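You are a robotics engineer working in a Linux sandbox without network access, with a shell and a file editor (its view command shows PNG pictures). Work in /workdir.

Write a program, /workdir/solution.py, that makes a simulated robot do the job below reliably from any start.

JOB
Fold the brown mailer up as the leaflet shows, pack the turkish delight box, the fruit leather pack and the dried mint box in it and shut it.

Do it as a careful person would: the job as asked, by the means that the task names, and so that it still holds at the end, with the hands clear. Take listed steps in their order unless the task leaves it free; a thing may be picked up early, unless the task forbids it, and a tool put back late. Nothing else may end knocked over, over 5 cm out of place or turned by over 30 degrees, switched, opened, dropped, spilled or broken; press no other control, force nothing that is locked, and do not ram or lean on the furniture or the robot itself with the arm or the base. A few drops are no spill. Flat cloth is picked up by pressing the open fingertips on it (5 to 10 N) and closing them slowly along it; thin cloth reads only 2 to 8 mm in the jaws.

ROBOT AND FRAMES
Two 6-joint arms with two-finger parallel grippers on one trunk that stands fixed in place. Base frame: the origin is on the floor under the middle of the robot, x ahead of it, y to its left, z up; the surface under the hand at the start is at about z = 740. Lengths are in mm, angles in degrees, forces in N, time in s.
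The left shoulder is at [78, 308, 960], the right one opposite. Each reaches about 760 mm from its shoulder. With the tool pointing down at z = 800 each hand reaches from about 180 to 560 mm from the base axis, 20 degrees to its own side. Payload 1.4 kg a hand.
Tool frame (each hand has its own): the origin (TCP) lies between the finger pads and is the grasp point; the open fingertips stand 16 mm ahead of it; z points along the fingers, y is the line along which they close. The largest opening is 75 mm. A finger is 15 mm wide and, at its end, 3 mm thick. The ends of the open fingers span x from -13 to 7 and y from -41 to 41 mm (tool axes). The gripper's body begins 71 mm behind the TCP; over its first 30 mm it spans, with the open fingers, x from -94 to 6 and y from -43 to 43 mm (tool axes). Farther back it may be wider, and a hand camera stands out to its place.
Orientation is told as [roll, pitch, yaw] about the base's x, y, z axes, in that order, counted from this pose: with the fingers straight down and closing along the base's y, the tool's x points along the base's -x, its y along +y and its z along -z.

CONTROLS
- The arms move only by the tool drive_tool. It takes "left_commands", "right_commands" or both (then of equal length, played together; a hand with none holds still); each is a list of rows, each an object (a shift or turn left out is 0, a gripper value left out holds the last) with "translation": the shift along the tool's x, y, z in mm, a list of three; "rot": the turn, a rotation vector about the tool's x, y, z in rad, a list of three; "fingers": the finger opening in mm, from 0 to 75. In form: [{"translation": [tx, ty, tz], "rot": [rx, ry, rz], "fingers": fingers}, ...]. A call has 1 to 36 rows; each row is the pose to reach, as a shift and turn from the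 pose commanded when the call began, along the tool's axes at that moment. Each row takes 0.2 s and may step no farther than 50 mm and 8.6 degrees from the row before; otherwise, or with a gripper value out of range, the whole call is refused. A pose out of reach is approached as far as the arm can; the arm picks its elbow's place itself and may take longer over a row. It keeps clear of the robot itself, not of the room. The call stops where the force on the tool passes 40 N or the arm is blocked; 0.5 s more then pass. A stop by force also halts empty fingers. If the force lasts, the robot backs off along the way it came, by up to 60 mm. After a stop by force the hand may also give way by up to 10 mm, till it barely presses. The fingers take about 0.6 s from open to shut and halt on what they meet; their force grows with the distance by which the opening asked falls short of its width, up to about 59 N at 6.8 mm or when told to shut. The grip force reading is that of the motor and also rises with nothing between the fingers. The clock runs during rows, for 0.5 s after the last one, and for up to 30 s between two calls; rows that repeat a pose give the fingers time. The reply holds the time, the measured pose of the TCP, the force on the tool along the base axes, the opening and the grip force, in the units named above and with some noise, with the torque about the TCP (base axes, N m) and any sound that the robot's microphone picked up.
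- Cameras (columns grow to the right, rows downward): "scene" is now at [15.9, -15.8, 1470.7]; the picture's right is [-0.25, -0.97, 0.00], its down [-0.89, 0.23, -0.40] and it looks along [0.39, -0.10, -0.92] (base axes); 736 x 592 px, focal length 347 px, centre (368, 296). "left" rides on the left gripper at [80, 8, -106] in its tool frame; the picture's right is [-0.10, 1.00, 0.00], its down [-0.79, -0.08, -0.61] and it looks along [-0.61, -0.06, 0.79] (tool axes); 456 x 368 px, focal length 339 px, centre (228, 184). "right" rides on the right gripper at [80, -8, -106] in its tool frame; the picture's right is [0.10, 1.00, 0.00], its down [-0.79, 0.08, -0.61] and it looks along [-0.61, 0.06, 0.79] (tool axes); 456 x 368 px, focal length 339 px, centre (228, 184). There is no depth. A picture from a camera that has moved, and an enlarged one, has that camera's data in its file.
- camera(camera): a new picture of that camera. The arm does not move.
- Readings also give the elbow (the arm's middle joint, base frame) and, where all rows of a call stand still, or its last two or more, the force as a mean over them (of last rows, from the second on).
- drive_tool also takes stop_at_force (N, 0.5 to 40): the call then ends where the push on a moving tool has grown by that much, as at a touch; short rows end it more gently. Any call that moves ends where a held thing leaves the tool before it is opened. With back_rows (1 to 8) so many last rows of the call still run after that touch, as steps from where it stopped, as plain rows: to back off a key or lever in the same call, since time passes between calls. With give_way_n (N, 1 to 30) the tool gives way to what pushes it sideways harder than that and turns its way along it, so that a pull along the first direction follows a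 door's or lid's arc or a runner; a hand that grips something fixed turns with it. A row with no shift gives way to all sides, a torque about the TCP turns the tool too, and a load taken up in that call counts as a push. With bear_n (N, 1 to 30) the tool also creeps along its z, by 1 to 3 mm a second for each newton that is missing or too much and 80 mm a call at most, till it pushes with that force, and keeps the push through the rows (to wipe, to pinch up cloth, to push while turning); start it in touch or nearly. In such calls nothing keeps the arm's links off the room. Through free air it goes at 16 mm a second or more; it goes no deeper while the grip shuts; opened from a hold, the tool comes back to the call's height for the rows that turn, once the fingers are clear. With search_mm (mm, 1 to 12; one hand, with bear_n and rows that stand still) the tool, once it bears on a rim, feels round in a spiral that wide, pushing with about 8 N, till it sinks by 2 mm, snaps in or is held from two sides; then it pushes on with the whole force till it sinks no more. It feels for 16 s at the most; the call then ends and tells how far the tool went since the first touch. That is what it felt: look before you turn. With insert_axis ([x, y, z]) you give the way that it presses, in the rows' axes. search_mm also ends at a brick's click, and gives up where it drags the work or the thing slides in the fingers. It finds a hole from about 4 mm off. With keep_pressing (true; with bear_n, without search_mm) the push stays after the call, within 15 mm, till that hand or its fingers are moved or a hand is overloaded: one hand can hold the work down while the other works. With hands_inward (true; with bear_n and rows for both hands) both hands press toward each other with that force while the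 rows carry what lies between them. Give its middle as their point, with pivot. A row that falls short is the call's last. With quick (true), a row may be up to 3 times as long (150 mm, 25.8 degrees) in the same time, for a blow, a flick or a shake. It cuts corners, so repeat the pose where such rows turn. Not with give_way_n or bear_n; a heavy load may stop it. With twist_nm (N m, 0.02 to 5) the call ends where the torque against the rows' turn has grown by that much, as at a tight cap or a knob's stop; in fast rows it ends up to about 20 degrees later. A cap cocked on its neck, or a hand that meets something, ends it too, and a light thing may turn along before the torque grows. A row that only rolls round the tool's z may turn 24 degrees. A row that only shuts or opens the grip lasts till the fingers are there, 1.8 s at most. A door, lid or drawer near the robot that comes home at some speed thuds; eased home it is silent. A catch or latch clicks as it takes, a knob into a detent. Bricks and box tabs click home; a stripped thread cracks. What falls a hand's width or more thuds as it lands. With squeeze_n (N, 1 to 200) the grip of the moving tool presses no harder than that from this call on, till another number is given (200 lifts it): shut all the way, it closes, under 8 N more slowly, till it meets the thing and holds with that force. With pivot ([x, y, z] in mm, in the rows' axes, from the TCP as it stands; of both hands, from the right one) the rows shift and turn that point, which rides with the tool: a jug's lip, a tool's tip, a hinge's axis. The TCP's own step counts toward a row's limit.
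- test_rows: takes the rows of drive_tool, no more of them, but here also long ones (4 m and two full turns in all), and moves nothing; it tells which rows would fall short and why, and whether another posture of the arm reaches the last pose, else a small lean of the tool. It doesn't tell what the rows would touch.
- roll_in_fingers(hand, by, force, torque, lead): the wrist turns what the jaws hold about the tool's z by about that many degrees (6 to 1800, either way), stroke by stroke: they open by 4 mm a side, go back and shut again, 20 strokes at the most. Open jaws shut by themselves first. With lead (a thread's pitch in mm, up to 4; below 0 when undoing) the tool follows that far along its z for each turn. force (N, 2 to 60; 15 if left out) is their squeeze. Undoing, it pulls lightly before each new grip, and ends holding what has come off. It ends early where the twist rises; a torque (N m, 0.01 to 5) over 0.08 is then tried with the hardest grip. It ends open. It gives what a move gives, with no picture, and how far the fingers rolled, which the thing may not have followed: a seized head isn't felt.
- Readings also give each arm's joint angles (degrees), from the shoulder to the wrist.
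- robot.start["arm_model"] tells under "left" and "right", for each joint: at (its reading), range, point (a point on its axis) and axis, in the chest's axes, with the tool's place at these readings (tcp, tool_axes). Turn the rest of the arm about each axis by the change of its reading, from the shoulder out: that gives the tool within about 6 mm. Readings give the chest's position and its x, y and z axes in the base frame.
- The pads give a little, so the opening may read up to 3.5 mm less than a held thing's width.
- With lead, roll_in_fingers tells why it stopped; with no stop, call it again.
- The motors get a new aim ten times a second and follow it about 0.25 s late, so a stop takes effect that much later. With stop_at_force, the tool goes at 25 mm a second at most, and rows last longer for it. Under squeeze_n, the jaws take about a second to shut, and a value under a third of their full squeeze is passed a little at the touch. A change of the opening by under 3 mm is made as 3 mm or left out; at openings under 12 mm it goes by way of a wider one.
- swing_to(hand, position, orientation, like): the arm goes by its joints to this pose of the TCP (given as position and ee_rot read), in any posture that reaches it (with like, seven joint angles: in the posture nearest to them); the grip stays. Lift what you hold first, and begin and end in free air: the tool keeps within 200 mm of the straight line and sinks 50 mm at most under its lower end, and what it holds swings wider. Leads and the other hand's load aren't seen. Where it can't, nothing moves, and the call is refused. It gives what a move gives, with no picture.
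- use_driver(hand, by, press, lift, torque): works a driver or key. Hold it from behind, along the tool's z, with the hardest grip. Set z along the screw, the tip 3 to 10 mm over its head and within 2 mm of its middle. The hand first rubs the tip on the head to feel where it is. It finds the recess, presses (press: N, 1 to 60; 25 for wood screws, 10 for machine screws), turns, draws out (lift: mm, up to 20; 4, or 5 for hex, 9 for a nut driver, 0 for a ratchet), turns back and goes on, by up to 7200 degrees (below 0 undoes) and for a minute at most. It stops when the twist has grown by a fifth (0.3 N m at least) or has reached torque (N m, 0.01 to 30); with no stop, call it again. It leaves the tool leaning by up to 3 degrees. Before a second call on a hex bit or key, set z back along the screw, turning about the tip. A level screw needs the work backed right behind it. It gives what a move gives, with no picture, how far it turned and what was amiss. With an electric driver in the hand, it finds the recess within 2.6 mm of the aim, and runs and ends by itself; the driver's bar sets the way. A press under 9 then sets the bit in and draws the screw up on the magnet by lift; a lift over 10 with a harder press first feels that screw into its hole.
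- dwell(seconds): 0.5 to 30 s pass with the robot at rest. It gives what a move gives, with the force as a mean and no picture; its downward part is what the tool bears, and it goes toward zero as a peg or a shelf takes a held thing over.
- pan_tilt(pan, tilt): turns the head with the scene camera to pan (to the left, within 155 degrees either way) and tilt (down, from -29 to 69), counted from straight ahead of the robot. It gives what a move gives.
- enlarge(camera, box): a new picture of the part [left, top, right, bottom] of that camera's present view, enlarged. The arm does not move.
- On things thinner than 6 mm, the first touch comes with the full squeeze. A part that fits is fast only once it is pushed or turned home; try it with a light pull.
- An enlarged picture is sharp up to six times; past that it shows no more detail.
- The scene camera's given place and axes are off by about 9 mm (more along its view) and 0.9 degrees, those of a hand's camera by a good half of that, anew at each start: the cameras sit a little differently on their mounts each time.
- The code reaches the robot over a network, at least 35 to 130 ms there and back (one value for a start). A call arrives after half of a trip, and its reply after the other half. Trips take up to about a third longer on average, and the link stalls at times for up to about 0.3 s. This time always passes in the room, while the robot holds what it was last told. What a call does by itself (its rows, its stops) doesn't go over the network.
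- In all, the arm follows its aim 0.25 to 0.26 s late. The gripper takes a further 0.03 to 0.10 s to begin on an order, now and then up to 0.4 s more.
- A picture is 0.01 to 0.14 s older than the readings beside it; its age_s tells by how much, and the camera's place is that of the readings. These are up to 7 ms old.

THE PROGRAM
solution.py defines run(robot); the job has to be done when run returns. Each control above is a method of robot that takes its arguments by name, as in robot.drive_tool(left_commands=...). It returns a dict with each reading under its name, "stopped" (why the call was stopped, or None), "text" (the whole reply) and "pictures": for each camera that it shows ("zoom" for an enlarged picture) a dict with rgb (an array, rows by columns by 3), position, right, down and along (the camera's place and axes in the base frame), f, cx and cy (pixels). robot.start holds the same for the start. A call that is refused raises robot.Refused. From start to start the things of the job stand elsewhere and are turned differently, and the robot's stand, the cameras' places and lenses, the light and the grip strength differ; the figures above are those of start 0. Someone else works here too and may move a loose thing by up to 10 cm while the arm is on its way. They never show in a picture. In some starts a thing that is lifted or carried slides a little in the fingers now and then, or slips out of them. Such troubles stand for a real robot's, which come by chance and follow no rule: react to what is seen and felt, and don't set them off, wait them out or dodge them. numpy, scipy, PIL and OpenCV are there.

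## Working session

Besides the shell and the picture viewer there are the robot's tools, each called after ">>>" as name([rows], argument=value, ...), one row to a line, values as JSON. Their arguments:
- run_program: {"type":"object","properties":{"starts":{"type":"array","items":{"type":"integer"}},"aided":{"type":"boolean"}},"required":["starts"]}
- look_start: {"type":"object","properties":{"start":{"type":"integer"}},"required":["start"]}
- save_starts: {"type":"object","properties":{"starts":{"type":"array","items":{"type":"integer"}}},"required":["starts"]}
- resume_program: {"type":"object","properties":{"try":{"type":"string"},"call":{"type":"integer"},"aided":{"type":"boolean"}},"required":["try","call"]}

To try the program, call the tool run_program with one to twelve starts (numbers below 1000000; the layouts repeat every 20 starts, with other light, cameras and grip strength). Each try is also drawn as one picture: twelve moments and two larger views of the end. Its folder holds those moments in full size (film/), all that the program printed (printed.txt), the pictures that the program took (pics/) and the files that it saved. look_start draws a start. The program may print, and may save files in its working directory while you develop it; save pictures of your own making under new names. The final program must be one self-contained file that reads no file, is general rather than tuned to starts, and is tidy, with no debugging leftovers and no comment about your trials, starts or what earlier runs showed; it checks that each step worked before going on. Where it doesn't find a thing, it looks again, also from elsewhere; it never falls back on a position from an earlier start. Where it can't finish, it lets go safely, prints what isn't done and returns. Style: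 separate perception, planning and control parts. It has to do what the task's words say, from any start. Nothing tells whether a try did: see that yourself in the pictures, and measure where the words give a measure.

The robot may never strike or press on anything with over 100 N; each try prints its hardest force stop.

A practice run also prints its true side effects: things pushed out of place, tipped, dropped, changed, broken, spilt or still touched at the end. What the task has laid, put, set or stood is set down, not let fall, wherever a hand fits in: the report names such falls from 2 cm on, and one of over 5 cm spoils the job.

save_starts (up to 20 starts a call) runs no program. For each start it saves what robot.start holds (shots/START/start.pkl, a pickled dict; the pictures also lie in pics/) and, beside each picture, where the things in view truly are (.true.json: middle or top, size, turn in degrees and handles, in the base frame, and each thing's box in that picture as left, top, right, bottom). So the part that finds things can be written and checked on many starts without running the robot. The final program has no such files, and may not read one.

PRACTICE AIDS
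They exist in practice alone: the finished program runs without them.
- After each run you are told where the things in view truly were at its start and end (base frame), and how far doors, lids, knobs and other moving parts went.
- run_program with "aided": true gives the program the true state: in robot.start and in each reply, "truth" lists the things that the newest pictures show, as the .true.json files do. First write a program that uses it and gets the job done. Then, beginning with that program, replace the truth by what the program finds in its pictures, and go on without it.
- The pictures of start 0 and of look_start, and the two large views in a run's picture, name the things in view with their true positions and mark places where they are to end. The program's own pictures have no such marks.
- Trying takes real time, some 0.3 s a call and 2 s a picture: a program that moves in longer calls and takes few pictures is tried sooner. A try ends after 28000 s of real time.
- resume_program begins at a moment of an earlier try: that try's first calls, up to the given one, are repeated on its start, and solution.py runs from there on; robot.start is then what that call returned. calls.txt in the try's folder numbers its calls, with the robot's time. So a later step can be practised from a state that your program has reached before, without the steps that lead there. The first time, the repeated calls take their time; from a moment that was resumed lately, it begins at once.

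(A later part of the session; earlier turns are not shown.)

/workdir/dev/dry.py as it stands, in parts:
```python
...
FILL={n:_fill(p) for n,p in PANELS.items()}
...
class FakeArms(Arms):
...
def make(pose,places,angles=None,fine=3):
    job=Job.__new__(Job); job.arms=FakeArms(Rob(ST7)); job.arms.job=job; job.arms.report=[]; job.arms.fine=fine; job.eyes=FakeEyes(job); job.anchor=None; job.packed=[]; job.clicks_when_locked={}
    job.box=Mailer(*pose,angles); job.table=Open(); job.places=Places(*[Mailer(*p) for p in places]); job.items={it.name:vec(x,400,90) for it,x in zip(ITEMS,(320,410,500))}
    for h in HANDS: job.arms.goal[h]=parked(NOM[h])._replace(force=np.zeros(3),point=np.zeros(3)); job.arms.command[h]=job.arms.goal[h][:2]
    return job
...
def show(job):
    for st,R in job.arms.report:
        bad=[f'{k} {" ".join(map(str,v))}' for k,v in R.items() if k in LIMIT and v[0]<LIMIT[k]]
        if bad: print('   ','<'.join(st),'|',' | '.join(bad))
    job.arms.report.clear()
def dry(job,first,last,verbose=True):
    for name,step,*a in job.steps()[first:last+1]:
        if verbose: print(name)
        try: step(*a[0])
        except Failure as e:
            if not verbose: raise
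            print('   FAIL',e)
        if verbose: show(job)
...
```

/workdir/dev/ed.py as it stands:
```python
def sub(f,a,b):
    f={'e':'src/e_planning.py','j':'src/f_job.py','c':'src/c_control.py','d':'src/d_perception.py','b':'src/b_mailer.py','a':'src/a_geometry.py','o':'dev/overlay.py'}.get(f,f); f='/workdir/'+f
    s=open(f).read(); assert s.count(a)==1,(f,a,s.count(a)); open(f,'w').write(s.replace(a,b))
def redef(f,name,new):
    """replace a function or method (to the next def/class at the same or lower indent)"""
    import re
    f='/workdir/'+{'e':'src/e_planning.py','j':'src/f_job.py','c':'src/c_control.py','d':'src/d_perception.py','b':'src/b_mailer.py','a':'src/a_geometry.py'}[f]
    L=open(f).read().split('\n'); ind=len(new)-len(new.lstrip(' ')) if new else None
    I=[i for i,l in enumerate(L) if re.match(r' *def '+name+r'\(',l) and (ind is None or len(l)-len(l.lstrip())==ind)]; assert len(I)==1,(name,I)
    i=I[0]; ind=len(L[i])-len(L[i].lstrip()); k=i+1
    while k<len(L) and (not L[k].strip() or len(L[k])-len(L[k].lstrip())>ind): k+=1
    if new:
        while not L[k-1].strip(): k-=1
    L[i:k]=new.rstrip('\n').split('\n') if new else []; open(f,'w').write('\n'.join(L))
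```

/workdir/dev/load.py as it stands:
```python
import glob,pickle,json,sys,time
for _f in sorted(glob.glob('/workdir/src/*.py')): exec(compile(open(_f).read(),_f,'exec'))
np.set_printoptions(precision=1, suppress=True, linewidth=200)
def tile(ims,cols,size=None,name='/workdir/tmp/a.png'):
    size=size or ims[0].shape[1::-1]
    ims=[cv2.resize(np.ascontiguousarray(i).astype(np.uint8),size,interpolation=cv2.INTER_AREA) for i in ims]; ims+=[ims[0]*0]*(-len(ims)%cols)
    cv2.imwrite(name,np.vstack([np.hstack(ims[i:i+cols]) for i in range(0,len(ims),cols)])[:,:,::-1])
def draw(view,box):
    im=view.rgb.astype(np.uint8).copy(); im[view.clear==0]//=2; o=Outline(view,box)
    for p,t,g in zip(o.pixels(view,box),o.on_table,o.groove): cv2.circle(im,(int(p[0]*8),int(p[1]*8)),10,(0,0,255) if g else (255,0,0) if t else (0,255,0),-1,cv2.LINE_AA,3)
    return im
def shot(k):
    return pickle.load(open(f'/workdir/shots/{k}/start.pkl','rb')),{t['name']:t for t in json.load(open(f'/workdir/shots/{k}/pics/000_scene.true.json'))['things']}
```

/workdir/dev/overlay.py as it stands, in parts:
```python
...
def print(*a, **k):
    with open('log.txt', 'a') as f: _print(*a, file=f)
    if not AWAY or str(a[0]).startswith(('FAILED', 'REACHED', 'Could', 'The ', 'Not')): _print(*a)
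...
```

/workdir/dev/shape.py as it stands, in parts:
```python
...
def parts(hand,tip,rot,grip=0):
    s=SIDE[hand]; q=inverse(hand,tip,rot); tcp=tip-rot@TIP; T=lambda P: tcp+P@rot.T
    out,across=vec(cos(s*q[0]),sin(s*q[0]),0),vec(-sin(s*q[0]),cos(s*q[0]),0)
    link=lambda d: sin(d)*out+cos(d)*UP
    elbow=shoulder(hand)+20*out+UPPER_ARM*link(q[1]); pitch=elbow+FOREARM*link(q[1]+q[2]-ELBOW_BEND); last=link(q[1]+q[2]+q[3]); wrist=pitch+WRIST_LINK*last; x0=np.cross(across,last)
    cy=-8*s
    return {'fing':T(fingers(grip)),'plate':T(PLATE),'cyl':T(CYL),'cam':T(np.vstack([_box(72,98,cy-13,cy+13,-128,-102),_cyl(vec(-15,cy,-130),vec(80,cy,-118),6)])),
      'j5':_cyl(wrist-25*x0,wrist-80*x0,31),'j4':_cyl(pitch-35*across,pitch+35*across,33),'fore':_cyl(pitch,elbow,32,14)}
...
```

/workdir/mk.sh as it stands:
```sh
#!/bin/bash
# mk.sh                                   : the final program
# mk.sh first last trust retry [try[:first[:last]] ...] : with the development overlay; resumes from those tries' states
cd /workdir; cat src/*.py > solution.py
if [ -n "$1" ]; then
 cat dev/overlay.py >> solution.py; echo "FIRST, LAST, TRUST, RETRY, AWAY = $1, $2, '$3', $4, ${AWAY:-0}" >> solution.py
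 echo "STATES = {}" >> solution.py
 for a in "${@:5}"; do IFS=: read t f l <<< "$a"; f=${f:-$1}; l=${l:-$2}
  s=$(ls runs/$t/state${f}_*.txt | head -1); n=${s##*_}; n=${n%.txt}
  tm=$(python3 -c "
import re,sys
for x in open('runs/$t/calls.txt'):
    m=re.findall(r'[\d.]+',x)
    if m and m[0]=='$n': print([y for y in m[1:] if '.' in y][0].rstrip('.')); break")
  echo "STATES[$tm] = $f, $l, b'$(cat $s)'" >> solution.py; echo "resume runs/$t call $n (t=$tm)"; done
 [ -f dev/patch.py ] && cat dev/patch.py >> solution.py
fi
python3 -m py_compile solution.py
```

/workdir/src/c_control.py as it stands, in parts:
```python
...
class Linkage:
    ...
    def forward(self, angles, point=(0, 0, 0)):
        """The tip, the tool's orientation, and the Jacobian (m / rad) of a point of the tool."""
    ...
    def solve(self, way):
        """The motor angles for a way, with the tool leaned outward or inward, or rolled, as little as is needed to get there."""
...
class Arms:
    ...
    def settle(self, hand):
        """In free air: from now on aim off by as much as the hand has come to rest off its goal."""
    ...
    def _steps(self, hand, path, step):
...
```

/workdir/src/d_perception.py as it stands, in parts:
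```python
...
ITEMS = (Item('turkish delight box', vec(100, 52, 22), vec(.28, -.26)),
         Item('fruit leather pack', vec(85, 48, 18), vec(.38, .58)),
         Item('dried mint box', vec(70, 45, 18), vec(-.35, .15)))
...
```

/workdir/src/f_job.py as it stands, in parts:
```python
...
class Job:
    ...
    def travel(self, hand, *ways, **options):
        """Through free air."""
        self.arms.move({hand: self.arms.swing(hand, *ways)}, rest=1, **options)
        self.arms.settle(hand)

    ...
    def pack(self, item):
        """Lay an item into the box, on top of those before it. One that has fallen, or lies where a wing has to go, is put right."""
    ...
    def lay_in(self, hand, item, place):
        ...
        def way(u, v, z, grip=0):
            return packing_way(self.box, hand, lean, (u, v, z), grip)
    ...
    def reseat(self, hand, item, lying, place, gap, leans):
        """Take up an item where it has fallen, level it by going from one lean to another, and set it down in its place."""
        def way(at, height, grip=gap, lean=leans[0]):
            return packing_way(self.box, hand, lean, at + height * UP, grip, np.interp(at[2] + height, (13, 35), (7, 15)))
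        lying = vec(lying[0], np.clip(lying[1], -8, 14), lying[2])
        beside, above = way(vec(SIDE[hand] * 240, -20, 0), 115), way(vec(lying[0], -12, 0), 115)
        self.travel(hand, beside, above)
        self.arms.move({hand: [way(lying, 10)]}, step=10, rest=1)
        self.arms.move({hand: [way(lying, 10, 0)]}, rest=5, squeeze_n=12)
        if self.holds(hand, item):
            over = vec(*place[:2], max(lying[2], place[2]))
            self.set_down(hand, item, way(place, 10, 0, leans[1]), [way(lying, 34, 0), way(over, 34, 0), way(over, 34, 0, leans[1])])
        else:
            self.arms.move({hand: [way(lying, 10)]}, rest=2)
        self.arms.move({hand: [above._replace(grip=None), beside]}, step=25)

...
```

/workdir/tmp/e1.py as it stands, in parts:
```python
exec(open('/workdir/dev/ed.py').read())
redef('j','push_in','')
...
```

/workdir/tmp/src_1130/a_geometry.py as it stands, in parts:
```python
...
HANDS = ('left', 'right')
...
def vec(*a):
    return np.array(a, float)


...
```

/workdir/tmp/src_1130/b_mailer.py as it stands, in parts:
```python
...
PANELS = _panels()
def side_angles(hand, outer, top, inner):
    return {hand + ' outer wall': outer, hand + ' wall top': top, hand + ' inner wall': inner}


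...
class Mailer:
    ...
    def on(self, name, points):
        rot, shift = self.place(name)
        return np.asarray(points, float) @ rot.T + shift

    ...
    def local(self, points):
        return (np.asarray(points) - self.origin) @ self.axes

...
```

```bash
cd /workdir && sed -i 's/job.clicks_when_locked={}$/job.clicks_when_locked={}; job.stack_top=vec(0,6)/' dev/dry.py && cat > tmp/g2.py <<'EOF'
__name__='x'
exec(open('/workdir/dev/dry.py').read())
P=[(385,0,-90)]*4
A={'front wall':90,'back wall':90,**{h+e:90 for h in HANDS for e in (' front ear',' back ear')},**side_angles('right',90,90,90),**side_angles('left',90,90,90)}
job=make(P[0],P,A,fine=3)
seq=iter([0,1,1, 0,1,1,1,1, 1,1,1,1,1,1,1,1,1])
def share_inside(*a): return next(seq)
pl=iter([(2,5),(35,4),(3,3),(0,0),(0,0),(0,0),(0,0)])
def place_in_box(*a): return next(pl)
for it in ITEMS: print(it.name); job.pack(it); print(job.stack_top); show(job)
EOF
timeout 500 python3 tmp/g2.py; grep -n "def seen_inside" -A95 src/d_perception.py
```

```text
turkish delight box
[2. 5.]
fruit leather pack
[3. 3.]
    travel:61<reseat:372<pack:343 | CARD -1 left fing tuck flap 6/12
dried mint box
[0. 0.]
114:def seen_inside(view, box, item, side=86):
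115-    """The pixels of an item's colour in the opening of the box, taken to reach so far to either side."""
116-    opening = view.project([box.at(u, v, 66) for u, v in ((-side, -53), (side, -53), (side, 53), (-side, 53))])
117-    return np.argwhere(cv2.fillConvexPoly(np.zeros(view.light.shape, np.uint8), np.round(opening).astype(np.int32), 1) & tinted(view, item)[0])[:, ::-1]
118-
119-
120-def share_inside(view, box, item, side=86):
121-    """How much of an item is seen there: about 1 if it lies flat on top."""
122-    return len(seen_inside(view, box, item, side)) / cv2.contourArea(view.project(block(item, box.pose)[4:]).astype(np.float32))
123-
124-
125-def find_item(view, item, floor=TABLE):
126-    """The (x, y, yaw) of an item, from the patch of its colour; None if it is not in view."""
127-    sure, likely = tinted(view, item)
128-    _, labels, stats, _ = cv2.connectedComponentsWithStats(sure)
129-    evidence = np.where(likely, 1., np.where(view.robot, 0., -1.))
130-    sums = np.pad(evidence.cumsum(1), ((0, 0), (1, 0)))
131-
132-    def coverage(pose):
133-        """Coloured less other pixels within the item's silhouette, and the size of that."""
134-        hull = cv2.convexHull(view.project(block(item, pose, floor)).astype(np.float32))[:, 0]
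135-        rows = np.arange(max(0, np.ceil(hull[:, 1].min())), min(len(sums) - 1, hull[:, 1].max())).astype(int)
136-        a, b = hull, np.roll(hull, -1, 0)
137-        share = (rows[:, None] - a[:, 1]) / (b[:, 1] - a[:, 1] + 1e-6)
138-        cuts = np.where((share >= -1e-3) & (share <= 1.001), a[:, 0] + share * (b[:, 0] - a[:, 0]), np.nan)
139-        ends = np.clip(np.column_stack([np.nanmin(cuts, 1), np.nanmax(cuts, 1)]) + .5, 0, sums.shape[1] - 1.001)
140-        whole, part = ends.astype(int), ends % 1
141-        totals = sums[rows[:, None], whole] * (1 - part) + sums[rows[:, None], whole + 1] * part
142-        return (totals[:, 1] - totals[:, 0]).sum(), cv2.contourArea(hull)
143-    best, found = .3, None
144-    for label in 1 + np.flatnonzero(stats[1:, cv2.CC_STAT_AREA] > 60):
145-        patch = view.at_height(np.argwhere(labels == label)[:, ::-1], floor + .7 * item.size[2])[:, :2]
146-        middle, extent, _ = cv2.minAreaRect(patch.astype(np.float32))
147-        if not 20 < max(extent) < 1.6 * item.size[0] or not 100 < middle[0] < 850 or abs(middle[1]) > 650:
148-            continue
149-        pose = max((vec(*middle, yaw) for yaw in range(0, 180, 15)), key=lambda p: coverage(p)[0])
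150-        for stride in (8, 8, 4, 4, 2, 2, 1, 1):
151-            pose = max((pose + stride * vec(*d) for d in itertools.product((0, -1, 1), repeat=3)), key=lambda p: coverage(p)[0])
152-        score, area = coverage(pose)
153-        if score / area > best:
154-            best, found = score / area, pose
155-    return found
156-
157-
158-def place_in_box(view, box, item, floor):
159-    """The (u, v) of an item that is seen in the box and lies about so high."""
160-    pose = find_item(view, item, TABLE + floor) if share_inside(view, box, item) > .75 else None
161-    if pose is None:
162-        pose = view.at_height(seen_inside(view, box, item).mean(0), TABLE + floor + item.size[2] / 2)
163-    return box.local((*pose[:2], TABLE))[:2]
164-
165-
166-def lid_ajar(view, box):
167-    """Whether the shaded tuck flap shows where the front of a shut lid would be."""
168-    def light(rows):
169-        return np.median(sample(view.light, view.project([box.at(u, v, 66) for u in range(-68, 70, 4) for v in rows])))
170-    return light((-52, -51, -50)) < light(range(0, 50, 5)) - .45
171-
172-
173-def _rims(spacing=5):
174-    """Points along the cut edges and creases of the blank: panel, place, direction, outward direction, is a crease."""
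175-    rims = []
176-    for index, (name, panel) in enumerate(PANELS.items()):
177-        children = [p for p in PANELS.values() if p.parent == name]
178-        for a, b in zip(panel.outline, np.roll(panel.outline, -1, 0)):
179-            out = cross(unit(b - a), UP)
180-            out *= np.sign(out @ (a - panel.outline.mean(0)))
181-            count = max(1, int(np.linalg.norm(b - a) / spacing))
182-            for point in a + np.outer(np.arange(.5, count) / count, b - a):
183-                if not any(inside(child.outline, point + out) > 0 for child in children):
184-                    rims.append((index, point, unit(b - a), out, out @ panel.out < -.999))
185-    return [np.array(column) for column in zip(*rims)]
186-
187-
188-RIM_PANEL, RIM_POINT, RIM_ALONG, RIM_OUT, RIM_CREASE = _rims()
189-
190-
191-def find_blank(view):
192-    """Roughly where the flat blank lies: where the picture brightens outward all along its outline."""
193-    light = view.from_above(cv2.GaussianBlur(view.light, (0, 0), 1.5))
194-    slope = np.dstack([cv2.Sobel(light, cv2.CV_32F, 0, 1), cv2.Sobel(light, cv2.CV_32F, 1, 0)]) / 8
195-    slope *= ((view.from_above(view.clear) > 4) / (np.linalg.norm(slope, axis=2) + .02))[..., None]
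196-    border = np.all([inside(panel.outline, RIM_POINT + 6 * RIM_OUT) < 0 for panel in PANELS.values()], 0)
197-    half, best = 80, (-np.inf,)
198-    slope = np.pad(cv2.GaussianBlur(slope, (0, 0), 1), ((half, half), (half, half), (0, 0)))
199-    for yaw in np.arange(-270, 90, 2.5):
200-        rot = turn(UP, yaw)[:2, :2]
201-        pattern = np.zeros((2 * half + 1, 2 * half + 1, 2), np.float32)
202-        pattern[tuple(np.round(RIM_POINT[border, :2] @ rot.T / CELL).astype(int).T + half)] = RIM_OUT[border, :2] @ rot.T
203-        score = cv2.matchTemplate(slope, pattern, cv2.TM_CCORR)
204-        best = max(best, (score.max(), *GRID[np.unravel_index(score.argmax(), score.shape)], yaw))
205-    return Mailer(*best[1:])
206-
207-
208-class Table:
209-    """The even surface round the things whose outlines are known: where it ends, and where something else stands on it."""
```

```bash
cd /workdir && grep -n "def packing_way" -B2 -A14 src/e_planning.py; cat dev/shape.py; grep -n "PACKING_LEANS" src/*.py
```

```text
318-
319-
320:def packing_way(box, hand, lean, place, grip=0, back=12):
321-    """The hand closing along v, and leaned back from the lid."""
322-    return box.way(place, turn(box.axes[:, 0], back) @ item_way((0, 0, box.yaw + 90 - 90 * SIDE[hand]), lean).rot, grip)
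323-
324-
325-def drag_route(table, box, goal):
326-    """The states through which the blank slides to its goal, straight or round a corner, keeping off what stands there."""
327-    routes = [box.towards(goal, 8)] + [box.towards(via, 6) + via.towards(goal, 4) for via in (
328-        goal.put((x, *goal.pose[1:])) for x in (min(box.pose[0], goal.pose[0]), goal.pose[0] - 50))]
329-    return max(routes, key=lambda route: min(25, *[room_for(table, state) for state in route[1:]]))
330-
331-
332-def drag_plan(linkages, table, box, goal):
333-    """Where the hands press on the blank to slide it toward its goal, and the states that they lead it through.
334-
exec(open('/workdir/dev/c_control.py').read())
from scipy.spatial import cKDTree
def _box(x0,x1,y0,y1,z0,z1,d=8):
    g=[np.linspace(a,b,max(2,int((b-a)/d)+1)) for a,b in ((x0,x1),(y0,y1),(z0,z1))]
    P=np.stack(np.meshgrid(*g,indexing='ij'),-1).reshape(-1,3)
    k=(P[:,0]==x0)|(P[:,0]==x1)|(P[:,1]==y0)|(P[:,1]==y1)|(P[:,2]==z0)|(P[:,2]==z1)
    return P[k]
def _cyl(a,b,r,d=9):
    L=np.linalg.norm(b-a); e=(b-a)/L; p=unit(np.cross(e,[.3,.5,.81])); q=np.cross(e,p); out=[]
    for t in np.linspace(0,L,int(L/d)+2):
        for rr in ((r,r*.6,r*.2) if t in (0,L) else (r,)):
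            an=np.linspace(0,2*np.pi,max(3,int(2*np.pi*rr/d)),endpoint=False)
            out.append(a+t*e+rr*(np.outer(np.cos(an),p)+np.outer(np.sin(an),q)))
    return np.vstack(out)
def fingers(grip=0):
    out=[]
    for z in np.r_[np.arange(16,-20,-3),np.arange(-20,-72,-6)]:
        d=16-z; x0=np.interp(d,[0,10,30,87],[-5,-11,-28,-84]); th=np.interp(d,[0,40,87],[3,13,38])
        for x in np.linspace(x0,6,max(3,int((6-x0)/5))):
            for s in (-1,1):
                out+=[(x,s*(grip/2+th),z)]+([(x,s*grip/2,z)] if grip else [])
        for y in np.linspace(0,th,max(2,int(th/5)+1))[:-1]:
            for s in (-1,1): out+=[(x0,s*(grip/2+y),z),(6,s*(grip/2+y),z)]
    return np.array(out)
PLATE=_box(-94,6,-43,43,-92,-71); CYL=_cyl(vec(-44,0,-92),vec(-44,0,-195),29)
def parts(hand,tip,rot,grip=0):
    s=SIDE[hand]; q=inverse(hand,tip,rot); tcp=tip-rot@TIP; T=lambda P: tcp+P@rot.T
    out,across=vec(cos(s*q[0]),sin(s*q[0]),0),vec(-sin(s*q[0]),cos(s*q[0]),0)
    link=lambda d: sin(d)*out+cos(d)*UP
    elbow=shoulder(hand)+20*out+UPPER_ARM*link(q[1]); pitch=elbow+FOREARM*link(q[1]+q[2]-ELBOW_BEND); last=link(q[1]+q[2]+q[3]); wrist=pitch+WRIST_LINK*last; x0=np.cross(across,last)
    cy=-8*s
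    return {'fing':T(fingers(grip)),'plate':T(PLATE),'cyl':T(CYL),'cam':T(np.vstack([_box(72,98,cy-13,cy+13,-128,-102),_cyl(vec(-15,cy,-130),vec(80,cy,-118),6)])),
      'j5':_cyl(wrist-25*x0,wrist-80*x0,31),'j4':_cyl(pitch-35*across,pitch+35*across,33),'fore':_cyl(pitch,elbow,32,14)}
def gap(a,b):
    best=(1e9,)
    for n,P in a.items():
        t=cKDTree(P)
        for m,Q in b.items():
            d=t.query(Q,distance_upper_bound=min(best[0],200))[0].min()
            if d<best[0]: best=(d,n,m)
    return best
src/e_planning.py:13:PACKING_LEANS = range(-28, 9, 4)
src/e_planning.py:276:                and item_grasp(linkage, table, pose, PACKING_LEANS)):
src/f_job.py:356:        with self.holding(hand, item, PACKING_LEANS, self.box) as lean:
```

```bash
cd /workdir && cat > tmp/g3.py <<'EOF'
__name__='x'
exec(open('/workdir/dev/dry.py').read())
P=[(385,0,-90)]*4
A={'front wall':90,'back wall':90,**{h+e:90 for h in HANDS for e in (' front ear',' back ear')},**side_angles('right',90,90,90),**side_angles('left',90,90,90)}
job=make(P[0],P,A,fine=1)
box=job.box
card={k:box.on(k,FILL[k]) for k in PANELS if k!='base'}
for k in ('lid','tuck flap','left lid wing'):
    L=np.array([box.local(p) for p in card[k]]); print(k,L.min(0),L.max(0))
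mv=FakeArms.move
def move(s,paths,step=35,**o):
    for h,p in paths.items():
        for w in s._steps(h,p,step):
            best=(99,)
            t,r,_=s.linkage[h].forward(s.linkage[h].solve(w))
            for k,Q in parts(h,t,r,w.grip if w.grip else 48).items():
                T=cKDTree(Q)
                for c,X in card.items(): best=min(best,(round(T.query(X,distance_upper_bound=60)[0].clip(0,99).min()-1.5),k,c))
            if best[0]<12: print('  ',sys._getframe(1).f_code.co_name,sys._getframe(1).f_lineno,best,box.local(t).round(),w.grip)
    mv(s,paths,step,**{k:v for k,v in o.items()})
FakeArms.move=move
it=ITEMS[1]
job.lay_in('left',it,vec(4,6,30))
print('reseat')
job.reseat('left',it,vec(35,4,30),vec(4,6,30),it.size[1]+16,(-12,-12))
print(ITEMS)
EOF
timeout 500 python3 tmp/g3.py
```

```text
lid [-81.7  56.5  66.5] [ 81.7  56.5 176.8]
tuck flap [-77.2  56.5 176.8] [ 77.2  56.5 236. ]
left lid wing [-137.    56.5   69.4] [-81.7  56.5 169.4]
   set_down 274 (10, 'fing', 'tuck flap') [-148.    3.   94.] 0.0
   set_down 274 (10, 'fing', 'tuck flap') [-131.    3.   94.] 0.0
   set_down 274 (10, 'fing', 'tuck flap') [-114.    3.   94.] 0.0
   set_down 274 (10, 'fing', 'tuck flap') [-97.   3.  94.] 0.0
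   set_down 274 (10, 'fing', 'tuck flap') [-79.   3.  94.] 0.0
   set_down 274 (10, 'fing', 'tuck flap') [-62.   3.  94.] 0.0
   set_down 274 (10, 'fing', 'tuck flap') [-45.   3.  94.] 0.0
   set_down 274 (10, 'fing', 'tuck flap') [-28.   3.  94.] 0.0
   set_down 274 (10, 'fing', 'tuck flap') [-11.   3.  94.] 0.0
   set_down 274 (9, 'fing', 'lid') [-6.  4. 81.] 0.0
   set_down 274 (8, 'fing', 'lid') [-1.  5. 67.] 0.0
   set_down 274 (8, 'fing', 'lid') [ 4.  6. 54.] 0.0
   set_down 276 (7, 'fing', 'lid') [ 4.  6. 49.] 0.0
   set_down 276 (7, 'fing', 'lid') [ 4.  6. 44.] 0.0
   set_down 276 (7, 'fing', 'lid') [ 4.  6. 39.] 0.0
   set_down 276 (7, 'fing', 'lid') [ 4.  6. 39.] 0.0
   set_down 276 (7, 'fing', 'lid') [ 4.  6. 39.] 0.0
   set_down 279 (4, 'fing', 'lid') [ 4.  6. 39.] 56.0
   set_down 280 (7, 'fing', 'lid') [ 4.  3. 52.] 56.0
   set_down 280 (9, 'fing', 'lid') [ 4.  0. 65.] 56.0
reseat
   travel 61 (8, 'fing', 'left lid wing') [-142.   13.  125.] 64.0
   travel 61 (-1, 'fing', 'tuck flap') [-114.   14.  125.] 64.0
   travel 61 (-1, 'fing', 'tuck flap') [-85.  16. 124.] 64.0
   travel 61 (-1, 'fing', 'tuck flap') [-55.  12. 123.] 64.0
   travel 61 (2, 'fing', 'tuck flap') [-25.   8. 121.] 64.0
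   reseat 373 (10, 'fing', 'front wall') [35. -0. 59.] 64.0
   reseat 373 (7, 'fing', 'front wall') [35.  2. 49.] 64.0
   reseat 373 (4, 'fing', 'front wall') [35.  4. 40.] 64.0
   reseat 374 (10, 'fing', 'front wall') [35.  4. 40.] 0.0
   set_down 276 (11, 'fing', 'front wall') [ 4.  6. 40.] 0.0
   set_down 276 (11, 'fing', 'front wall') [ 4.  6. 40.] 0.0
   set_down 276 (11, 'fing', 'front wall') [ 4.  6. 40.] 0.0
   set_down 279 (8, 'fing', 'front wall') [ 4.  6. 40.] 56.0
   set_down 280 (11, 'fing', 'lid') [ 1.  3. 53.] 56.0
(Item(name='turkish delight box', size=array([100.,  52.,  22.]), tint=array([ 0.3, -0.3])), Item(name='fruit leather pack', size=array([85., 48., 18.]), tint=array([0.4, 0.6])), Item(name='dried mint box', size=array([70., 45., 18.]), tint=array([-0.3,  0.1])))
```

```bash
cd /workdir && sed -n '/^class Arms/,$p' src/c_control.py
```

```text
class Arms:
    """Moves the tips along paths, aiming off by what friction, sag and the wanted force bend the soft joints."""

    def __init__(self, robot):
        self.robot, self.reading, self.clicks = robot, robot.start, 0
        self.nominal = {hand: Linkage(hand) for hand in HANDS}
        self.linkage = dict(self.nominal)
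        self.trim = {hand: np.zeros(6) for hand in HANDS}
        self.drift = {hand: np.zeros(6) for hand in HANDS}
        self.command = {hand: self.told_pose(hand) for hand in HANDS}
        self.goal = {hand: Way(*self.pose(hand), self.width(hand), np.zeros(3), np.zeros(3)) for hand in HANDS}

    def told_pose(self, hand):
        rot = Rotation.from_euler('xyz', self.reading[hand + '_ee_rot'], degrees=True).as_matrix() @ POINTING_DOWN
        return np.array(self.reading[hand + '_position']) + rot @ TIP, rot

    def motors(self, hand):
        angles = self.nominal[hand].inverse(*self.told_pose(hand))
        return np.delete(self.reading[hand + '_joint angles'], 2) if angles is None else angles

    def joints(self, hand):
        return self.motors(hand) - JOINT_PLAY * self.drift[hand] / JOINT_FRICTION

    def pose(self, hand):
        return self.linkage[hand].forward(self.joints(hand))[:2]

    def width(self, hand):
        return float(np.clip(self.reading[hand + '_gripper_width'], 0, 75))

    def recalibrate(self, hand, errors):
        angles = self.linkage[hand].solve(self.goal[hand])
        self.linkage[hand] = Linkage(hand, errors)
        tip, rot, _ = self.linkage[hand].forward(angles)
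        self.goal[hand] = self.goal[hand]._replace(tip=tip, rot=rot)

    def settle(self, hand):
        """In free air: from now on aim off by as much as the hand has come to rest off its goal."""
        def wanted():
            return self.trim[hand] + self.linkage[hand].solve(self.goal[hand]) - self.joints(hand)
        if np.abs(wanted()).max() > LARGEST_TRIM:
            self._stay(hand)
            self.trim[hand] = np.zeros(6)
            self.move({hand: [self.goal[hand]]}, rest=2)
        self.trim[hand] = np.clip(wanted(), -LARGEST_TRIM, LARGEST_TRIM)

    def catch_up(self, *hands):
        """Lead hands that drag something on by as much as they trail their goals."""
        goals = {hand: self.goal[hand].tip for hand in hands}
        for _ in range(2):
            self.move({hand: [self.goal[hand]._replace(tip=self.goal[hand].tip + np.clip(goals[hand] - self.pose(hand)[0], -25, 25) * (1, 1, 0))]
                       for hand in hands}, step=8, rest=1, may_stop=True)

    def wait(self, seconds):
        self._take(self.robot.dwell(seconds=seconds))

    def swing(self, hand, *ways, start=None):
        """A path through these ways along which the joints turn evenly and the hand does not dip."""
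        def lowest(tip, rot):
            return (tip + HULL @ rot.T)[:, 2].min()
        path, a, linkage = [], start or self.goal[hand], self.linkage[hand]
        for b in ways:
            q0, q1 = linkage.solve(a), linkage.solve(b)
            floor = min(lowest(a.tip, a.rot), lowest(b.tip, b.rot))
            count = int(np.abs(q1 - q0).max() / 10) + 1
            for t in np.arange(1, count) / count:
                tip, rot, _ = linkage.forward(q0 + t * (q1 - q0))
                path.append(Way(tip + max(0, floor - lowest(tip, rot)) * UP, rot, b.grip))
            path.append(b)
            a = b
        return path

    def move(self, paths, step=35, rest=0, may_stop=False, resume=True, **options):
        """Play {hand: [Way, ...]} at up to step mm a row, then rest for so many rows.

        A path that comes too near the trunk or the other arm is shifted away from that. Being held up is a failure, unless it may stop.
        Where the grip is lost, the path is resumed, unless that is not wanted."""
        steps = {hand: self._steps(hand, path, step) for hand, path in paths.items()}
        count = max(len(s) for s in steps.values()) + rest
        steps = {hand: s + s[-1:] * (count - len(s)) for hand, s in steps.items()}
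        for _ in range(6):
            steps, why = self._play(steps, options)
            if not steps:
                return
            if not (resume and 'left the tool' in why or not may_stop and 'out of reach' in why):
                break
            for hand, obstacle in re.findall(r"(left|right) hand[^)]*(robot's body|other arm)", why):
                away = vec(0, -12 * SIDE[hand], 0) if obstacle == 'other arm' else vec(12, 0, 0)
                steps[hand] = [way._replace(tip=way.tip + away) for way in steps[hand]]
            options = {}
        for hand in HANDS:
            self.goal[hand] = Way(*self.pose(hand), self.goal[hand].grip, np.zeros(3), np.zeros(3))
        if not may_stop:
            raise Failure(why)

    def _steps(self, hand, path, step):
        steps, a = [], self.goal[hand]
        for b in path:
            b = Way(vec(*b.tip), a.rot if b.rot is None else b.rot, a.grip if b.grip is None else b.grip, vec(*b.force), vec(*b.point))
            twist = spin_of(a.rot.T @ b.rot)
            count = int(np.ceil(max(1, np.linalg.norm(b.tip - a.tip) / step, np.linalg.norm(b.force - a.force) / (1 + step / 6),
                                    np.linalg.norm(twist) / min(7, 2 + step / 3), abs(b.grip - a.grip) / 25)))
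            for t in np.arange(1, count + 1) / count:
                steps.append(Way(a.tip + t * (b.tip - a.tip), a.rot @ spin(t * twist), a.grip + t * (b.grip - a.grip),
                                 a.force + t * (b.force - a.force), a.point + t * (b.point - a.point)))
            a = b
        return steps

    def _aims(self, hand, steps):
        """For each row: the pose to command, the way that it serves, and the allowance for friction."""
        linkage = self.linkage[hand]
        aims, drift, before, (tip0, rot0) = [], self.drift[hand], linkage.solve(self.goal[hand]), self.command[hand]
        for way in steps:
            q = linkage.solve(way)
            drift = np.clip(drift + 3 * (q - before), -JOINT_FRICTION, JOINT_FRICTION)
            before = q
            jacobian = linkage.forward(q, way.point)[2]
            bend = jacobian.T @ way.force / JOINT_STIFFNESS
            bend = np.degrees(bend) * min(1, LONGEST_LEAD / (1000 * np.linalg.norm(jacobian @ bend) + 1e-6))
            q = q + drift * (1 + JOINT_PLAY / JOINT_FRICTION) + self.trim[hand] + bend
            tip, rot, _ = self.nominal[hand].forward(np.clip(q, JOINT_RANGE[:, 0] - [0, 0, 6, 0, 0, 0], JOINT_RANGE[:, 1]))
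            twist = spin_of(rot0.T @ rot)
            count = int(np.ceil(max(1, np.linalg.norm(tip - tip0) / 46, np.linalg.norm(twist) / 8.3)))
            aims += [(tip0 + t * (tip - tip0), rot0 @ spin(t * twist), way, drift) for t in np.arange(1, count + 1) / count]
            tip0, rot0 = tip, rot
        return aims

    def _play(self, steps, options):
        """Drive through the steps. After a stop, return those that are left, for both hands."""
        aims = {hand: self._aims(hand, s) for hand, s in steps.items()}
        count = max(len(a) for a in aims.values())
        aims = {hand: a + a[-1:] * (count - len(a)) for hand, a in aims.items()}
        for first in range(0, count, 36):
            rows = {}
            for hand, a in aims.items():
                tip0, rot0 = self.command[hand]
                rows[hand + '_commands'] = [
                    {'translation': (rot0.T @ (tip - rot @ TIP - tip0) + TIP).tolist(),
                     'rot': np.radians(spin_of(rot0.T @ rot)).tolist(), 'fingers': float(np.clip(way.grip, 0, 75))}
                    for tip, rot, way, _ in a[first:first + 36]]
            self._take(self.robot.drive_tool(**rows, **options))
            short = re.findall(r'((left|right) hand out of reach.*)', self.reading['text'])
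            why = self.reading['stopped'] or ' '.join(line for line, _ in short)
            last = min([count - first, 36] + [int(row) for row in re.findall(r'row (\d+)', why)]) + first - 1
            for hand, a in aims.items():
                tip, rot, self.goal[hand], self.drift[hand] = a[last]
                self.command[hand] = tip, rot
            for hand in HANDS if self.reading['stopped'] else [hand for _, hand in short]:
                self._stay(hand)
            if why:
                rest = slice(min(last + 1, count - 1), None)
                return {hand: [a[2] for a in aims[hand][rest]] if hand in aims else [self.goal[hand]] for hand in HANDS}, why
        return None, None

    def _stay(self, hand):
        """Make the measured pose the commanded one, when that is no longer known."""
        self.command[hand] = self.told_pose(hand)
        try:
            self._take(self.robot.swing_to(hand=hand, position=list(self.reading[hand + '_position']),
                                           orientation=list(self.reading[hand + '_ee_rot']), like=list(self.reading[hand + '_joint angles'])))
        except self.robot.Refused:
            pass

    def _take(self, reading):
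        self.reading = reading
        self.clicks += ' '.join(re.findall('heard:.*', reading['text'])).count('click')
```

```bash
cd /workdir && python3 - <<'EOF'
exec(open('dev/ed.py').read())
sub('j',"""        self.travel(hand, beside, above)
        self.arms.move({hand: [way(lying, 10)]}, step=10, rest=1)""","""        self.travel(hand, beside)
        self.arms.move({hand: [above]}, rest=1)
        self.arms.settle(hand)
        self.arms.move({hand: [way(lying, 10)]}, step=10, rest=1)""")
EOF
timeout 500 python3 tmp/g3.py | sed -n '/^reseat/,$p'; cat dev/patch.py; sed -n '/^class Eyes/,$p' src/d_perception.py
```

```text
reseat
   reseat 375 (10, 'fing', 'front wall') [35. -0. 59.] 64.0
   reseat 375 (7, 'fing', 'front wall') [35.  2. 49.] 64.0
   reseat 375 (4, 'fing', 'front wall') [35.  4. 40.] 64.0
   reseat 376 (10, 'fing', 'front wall') [35.  4. 40.] 0.0
   set_down 276 (11, 'fing', 'front wall') [ 4.  6. 40.] 0.0
   set_down 276 (11, 'fing', 'front wall') [ 4.  6. 40.] 0.0
   set_down 276 (11, 'fing', 'front wall') [ 4.  6. 40.] 0.0
   set_down 279 (8, 'fing', 'front wall') [ 4.  6. 40.] 56.0
   set_down 280 (11, 'fing', 'lid') [ 1.  3. 53.] 56.0
(Item(name='turkish delight box', size=array([100.,  52.,  22.]), tint=array([ 0.3, -0.3])), Item(name='fruit leather pack', size=array([85., 48., 18.]), tint=array([0.4, 0.6])), Item(name='dried mint box', size=array([70., 45., 18.]), tint=array([-0.3,  0.1])))
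_lever0 = Job.lever_front_wall
def _lever(self, hand):
    held = _lever0(self, hand); R = self.eyes.robot
    self.eyes.close_up(self.box.at(0, -60, 0), 200); _complete(self.eyes, self.box, ['front wall']); print('   lever', held, R.true_box().angle('front wall'))
    return held
Job.lever_front_wall = _lever
class Eyes:
    """The three cameras, put right by what they show of the flat blank and of the fingers."""

    def __init__(self, robot, arms):
        self.robot, self.arms = robot, arms
        self.head_turn, self.head_shift = np.zeros(3), np.zeros(3)
        self.mount_turn = {hand: np.zeros(3) for hand in HANDS}
        self.backdrop = {hand: 0. for hand in HANDS}
        self.sightings = {hand: [] for hand in HANDS}
        self.head, self.mount = None, {}
        for hand in HANDS:
            if hand in robot.start['pictures'] and arms.width(hand) > 72:
                self._note_fingers(hand, View(robot.start['pictures'][hand]))

    def turn_head(self, pan, tilt=66):
        self.robot.pan_tilt(pan=pan, tilt=tilt)
        self.head = self._from_head(self.robot.camera(camera='scene')['pictures']['scene'])
        return self.head

    def _from_head(self, picture):
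        view = View(picture)
        return view.moved(spin(self.head_turn), self.head_shift, view.place)

    def close_up(self, middle, reach):
        """An enlarged picture of what lies within reach of a place."""
        half = reach * self.head.f / np.linalg.norm(middle - self.head.place) * vec(1, .8)
        size = vec(*self.head.light.shape[::-1])
        centre = np.clip(self.head.project(middle), half, size - half)
        box = np.round([*(centre - half), *(centre + half)]).astype(int).tolist()
        return self._from_head(self.robot.enlarge(camera='scene', box=box)['pictures']['zoom'])

    def blank(self):
        """Find the flat blank anywhere on the table."""
        for pan, tilt in ((0, 66), (-30, 62), (30, 62), (0, 50)):
            box = find_blank(self.turn_head(pan, tilt))
            view = self.close_up(box.at(0, 85, 0), 330)
            box = follow(view, box, {}, 12)
            if agreement(view, box) > .22:
                break
        else:
            raise Failure('the flat mailer is not in view')
        if tilt != 66:
            self.turn_head(0)
        return box

    def level_head(self, box):
        """Correct the head camera's tilt and height by the flat blank, whose size is known."""
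        view = self.close_up(box.at(0, 85, 0), 300)

        def scene(x):
            return view.moved(spin((x[3], x[4], 0)), x[5] * UP, view.place), box.put(x[:3])
        prior = vec(*box.pose, 0, 0, 0)
        x = polish(scene, search(scene, prior, (15, 15, 4, 0, 0, 0), 3), prior, (50, 50, 10, .9, .9, 12), (12, 9, 6, 4, 3, 3))[0]
        if agreement(*scene(x)) < .25:
            raise Failure('the flat mailer is not seen clearly')
        self.head_turn, self.head_shift = self.head_turn + (x[3], x[4], 0), self.head_shift + x[5] * UP
        self.head = self.head.moved(spin((x[3], x[4], 0)), x[5] * UP, self.head.place)
        return scene(x)[1]

    def mailer(self, box, panels, rivals=(), loose=False):
        """The mailer as it is now, given how it is expected and how else it might be bent. If loose, it may have been moved far."""
        standing = box.angle('back wall') > 45
        guesses = [(0, 0), (0, 0), (-20, 0), (20, 0), (0, -150), (0, 150)]
        while guesses:
            pan, aside = guesses.pop(0)
            guess = box.put(box.pose + (0, aside, 0)) if aside else box
            if pan:
                self.turn_head(pan)
            view = self.close_up(guess.at(0, 10, 90) if standing else guess.at(0, 70, 0), 250 if standing else 300)
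            if pan:
                self.turn_head(0)
            options = [follow(view, guess.bent(bend), panels, span) for span in (20, 110)[:1 + loose] for bend in ({}, *rivals)]
            found = max(options, key=lambda option: support(view, option) * (1.1 if option is options[0] else 1))
            if agreement(view, found) < .28:
                loose = True
            elif found.distance(guess) > 25 or aside:
                box, loose, guesses = box.put(found.pose), False, [(0, 0)] * bool(aside) + guesses
            else:
                return found
        raise Failure('the mailer is not seen clearly')

    def item(self, item):
        """Find an item on the table with the head camera."""
        for pan, tilt in ((0, 66), (35, 60), (-35, 60), (0, 45)):
            pose = find_item(self.turn_head(pan, tilt), item)
            if pose is not None:
                break
        if tilt != 66:
            self.turn_head(0)
        if pose is None:
            raise Failure('the %s is not in view' % item.name)
        return pose

    def _note_fingers(self, hand, view):
        """Learn from the open fingers in a hand camera's picture how the camera sits on the hand."""
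        self.backdrop[hand] = np.maximum(self.backdrop[hand], view.rgb[..., 0] - .5 * view.rgb[..., 2])
        tip, rot = self.arms.told_pose(hand)
        view = view.moved(rot.T, -tip, tip)
        rays = view.ray(fingertips(self.backdrop[hand]))
        depths = np.linalg.lstsq(np.column_stack([-rays[0], rays[1]]), vec(0, FINGER_SPAN, 0), rcond=None)[0]
        off = FINGER_END - view.place - depths @ rays / 2
        self.mount[hand] = view.place - FINGER_END + (off if np.linalg.norm(off) < 18 else 0), view.axes

    def _hand_camera(self, hand, linkage, mount_turn, joints):
        tip, rot, _ = linkage.forward(joints)
        place, axes = self.mount[hand]
        return tip + rot @ (FINGER_END + spin(mount_turn) @ place), rot @ spin(mount_turn) @ axes

    def from_hand(self, hand):
        """A picture from a hand whose fingers are wide open."""
        view = View(self.robot.camera(camera=hand)['pictures'][hand])
        self._note_fingers(hand, view)
        view.place, view.axes = self._hand_camera(hand, self.arms.linkage[hand], self.mount_turn[hand], self.arms.joints(hand))
        return view

    def sight_blank(self, hand, box):
        """Add a sighting of the flat blank, and return the errors of the arm that explain all sightings best."""
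        view, covariance = locate_camera(self.from_hand(hand), box, 8 if len(self.sightings[hand]) < 3 else 4)
        if agreement(view, box) > .26:
            weight = np.linalg.inv(np.linalg.cholesky(covariance + np.diag(np.repeat([.2, .9], 3) ** 2)))
            self.sightings[hand].append((self.arms.joints(hand), view.place, view.axes, weight))

        def misfit(x):
            parts, linkage = [x / np.repeat([3, 14, .4], [6, 3, 3]) / 2], Linkage(hand, x[:9])
            for joints, place, axes, weight in self.sightings[hand]:
                model_place, model_axes = self._hand_camera(hand, linkage, x[9:], joints)
                parts.append(weight @ np.r_[spin_of(axes.T @ model_axes), model_place - place] / 2)
            return np.concatenate(parts)
        x = least_squares(misfit, np.zeros(12), loss='soft_l1').x
        self.mount_turn[hand] = x[9:]
        return x[:9]
```

```bash
cd /workdir && mv dev/patch.py dev/patch_leverprint.py && cp -r src tmp/src_1815 && AWAY=1 ./mk.sh 0 19 vision 1
```

```text
(no output)
```

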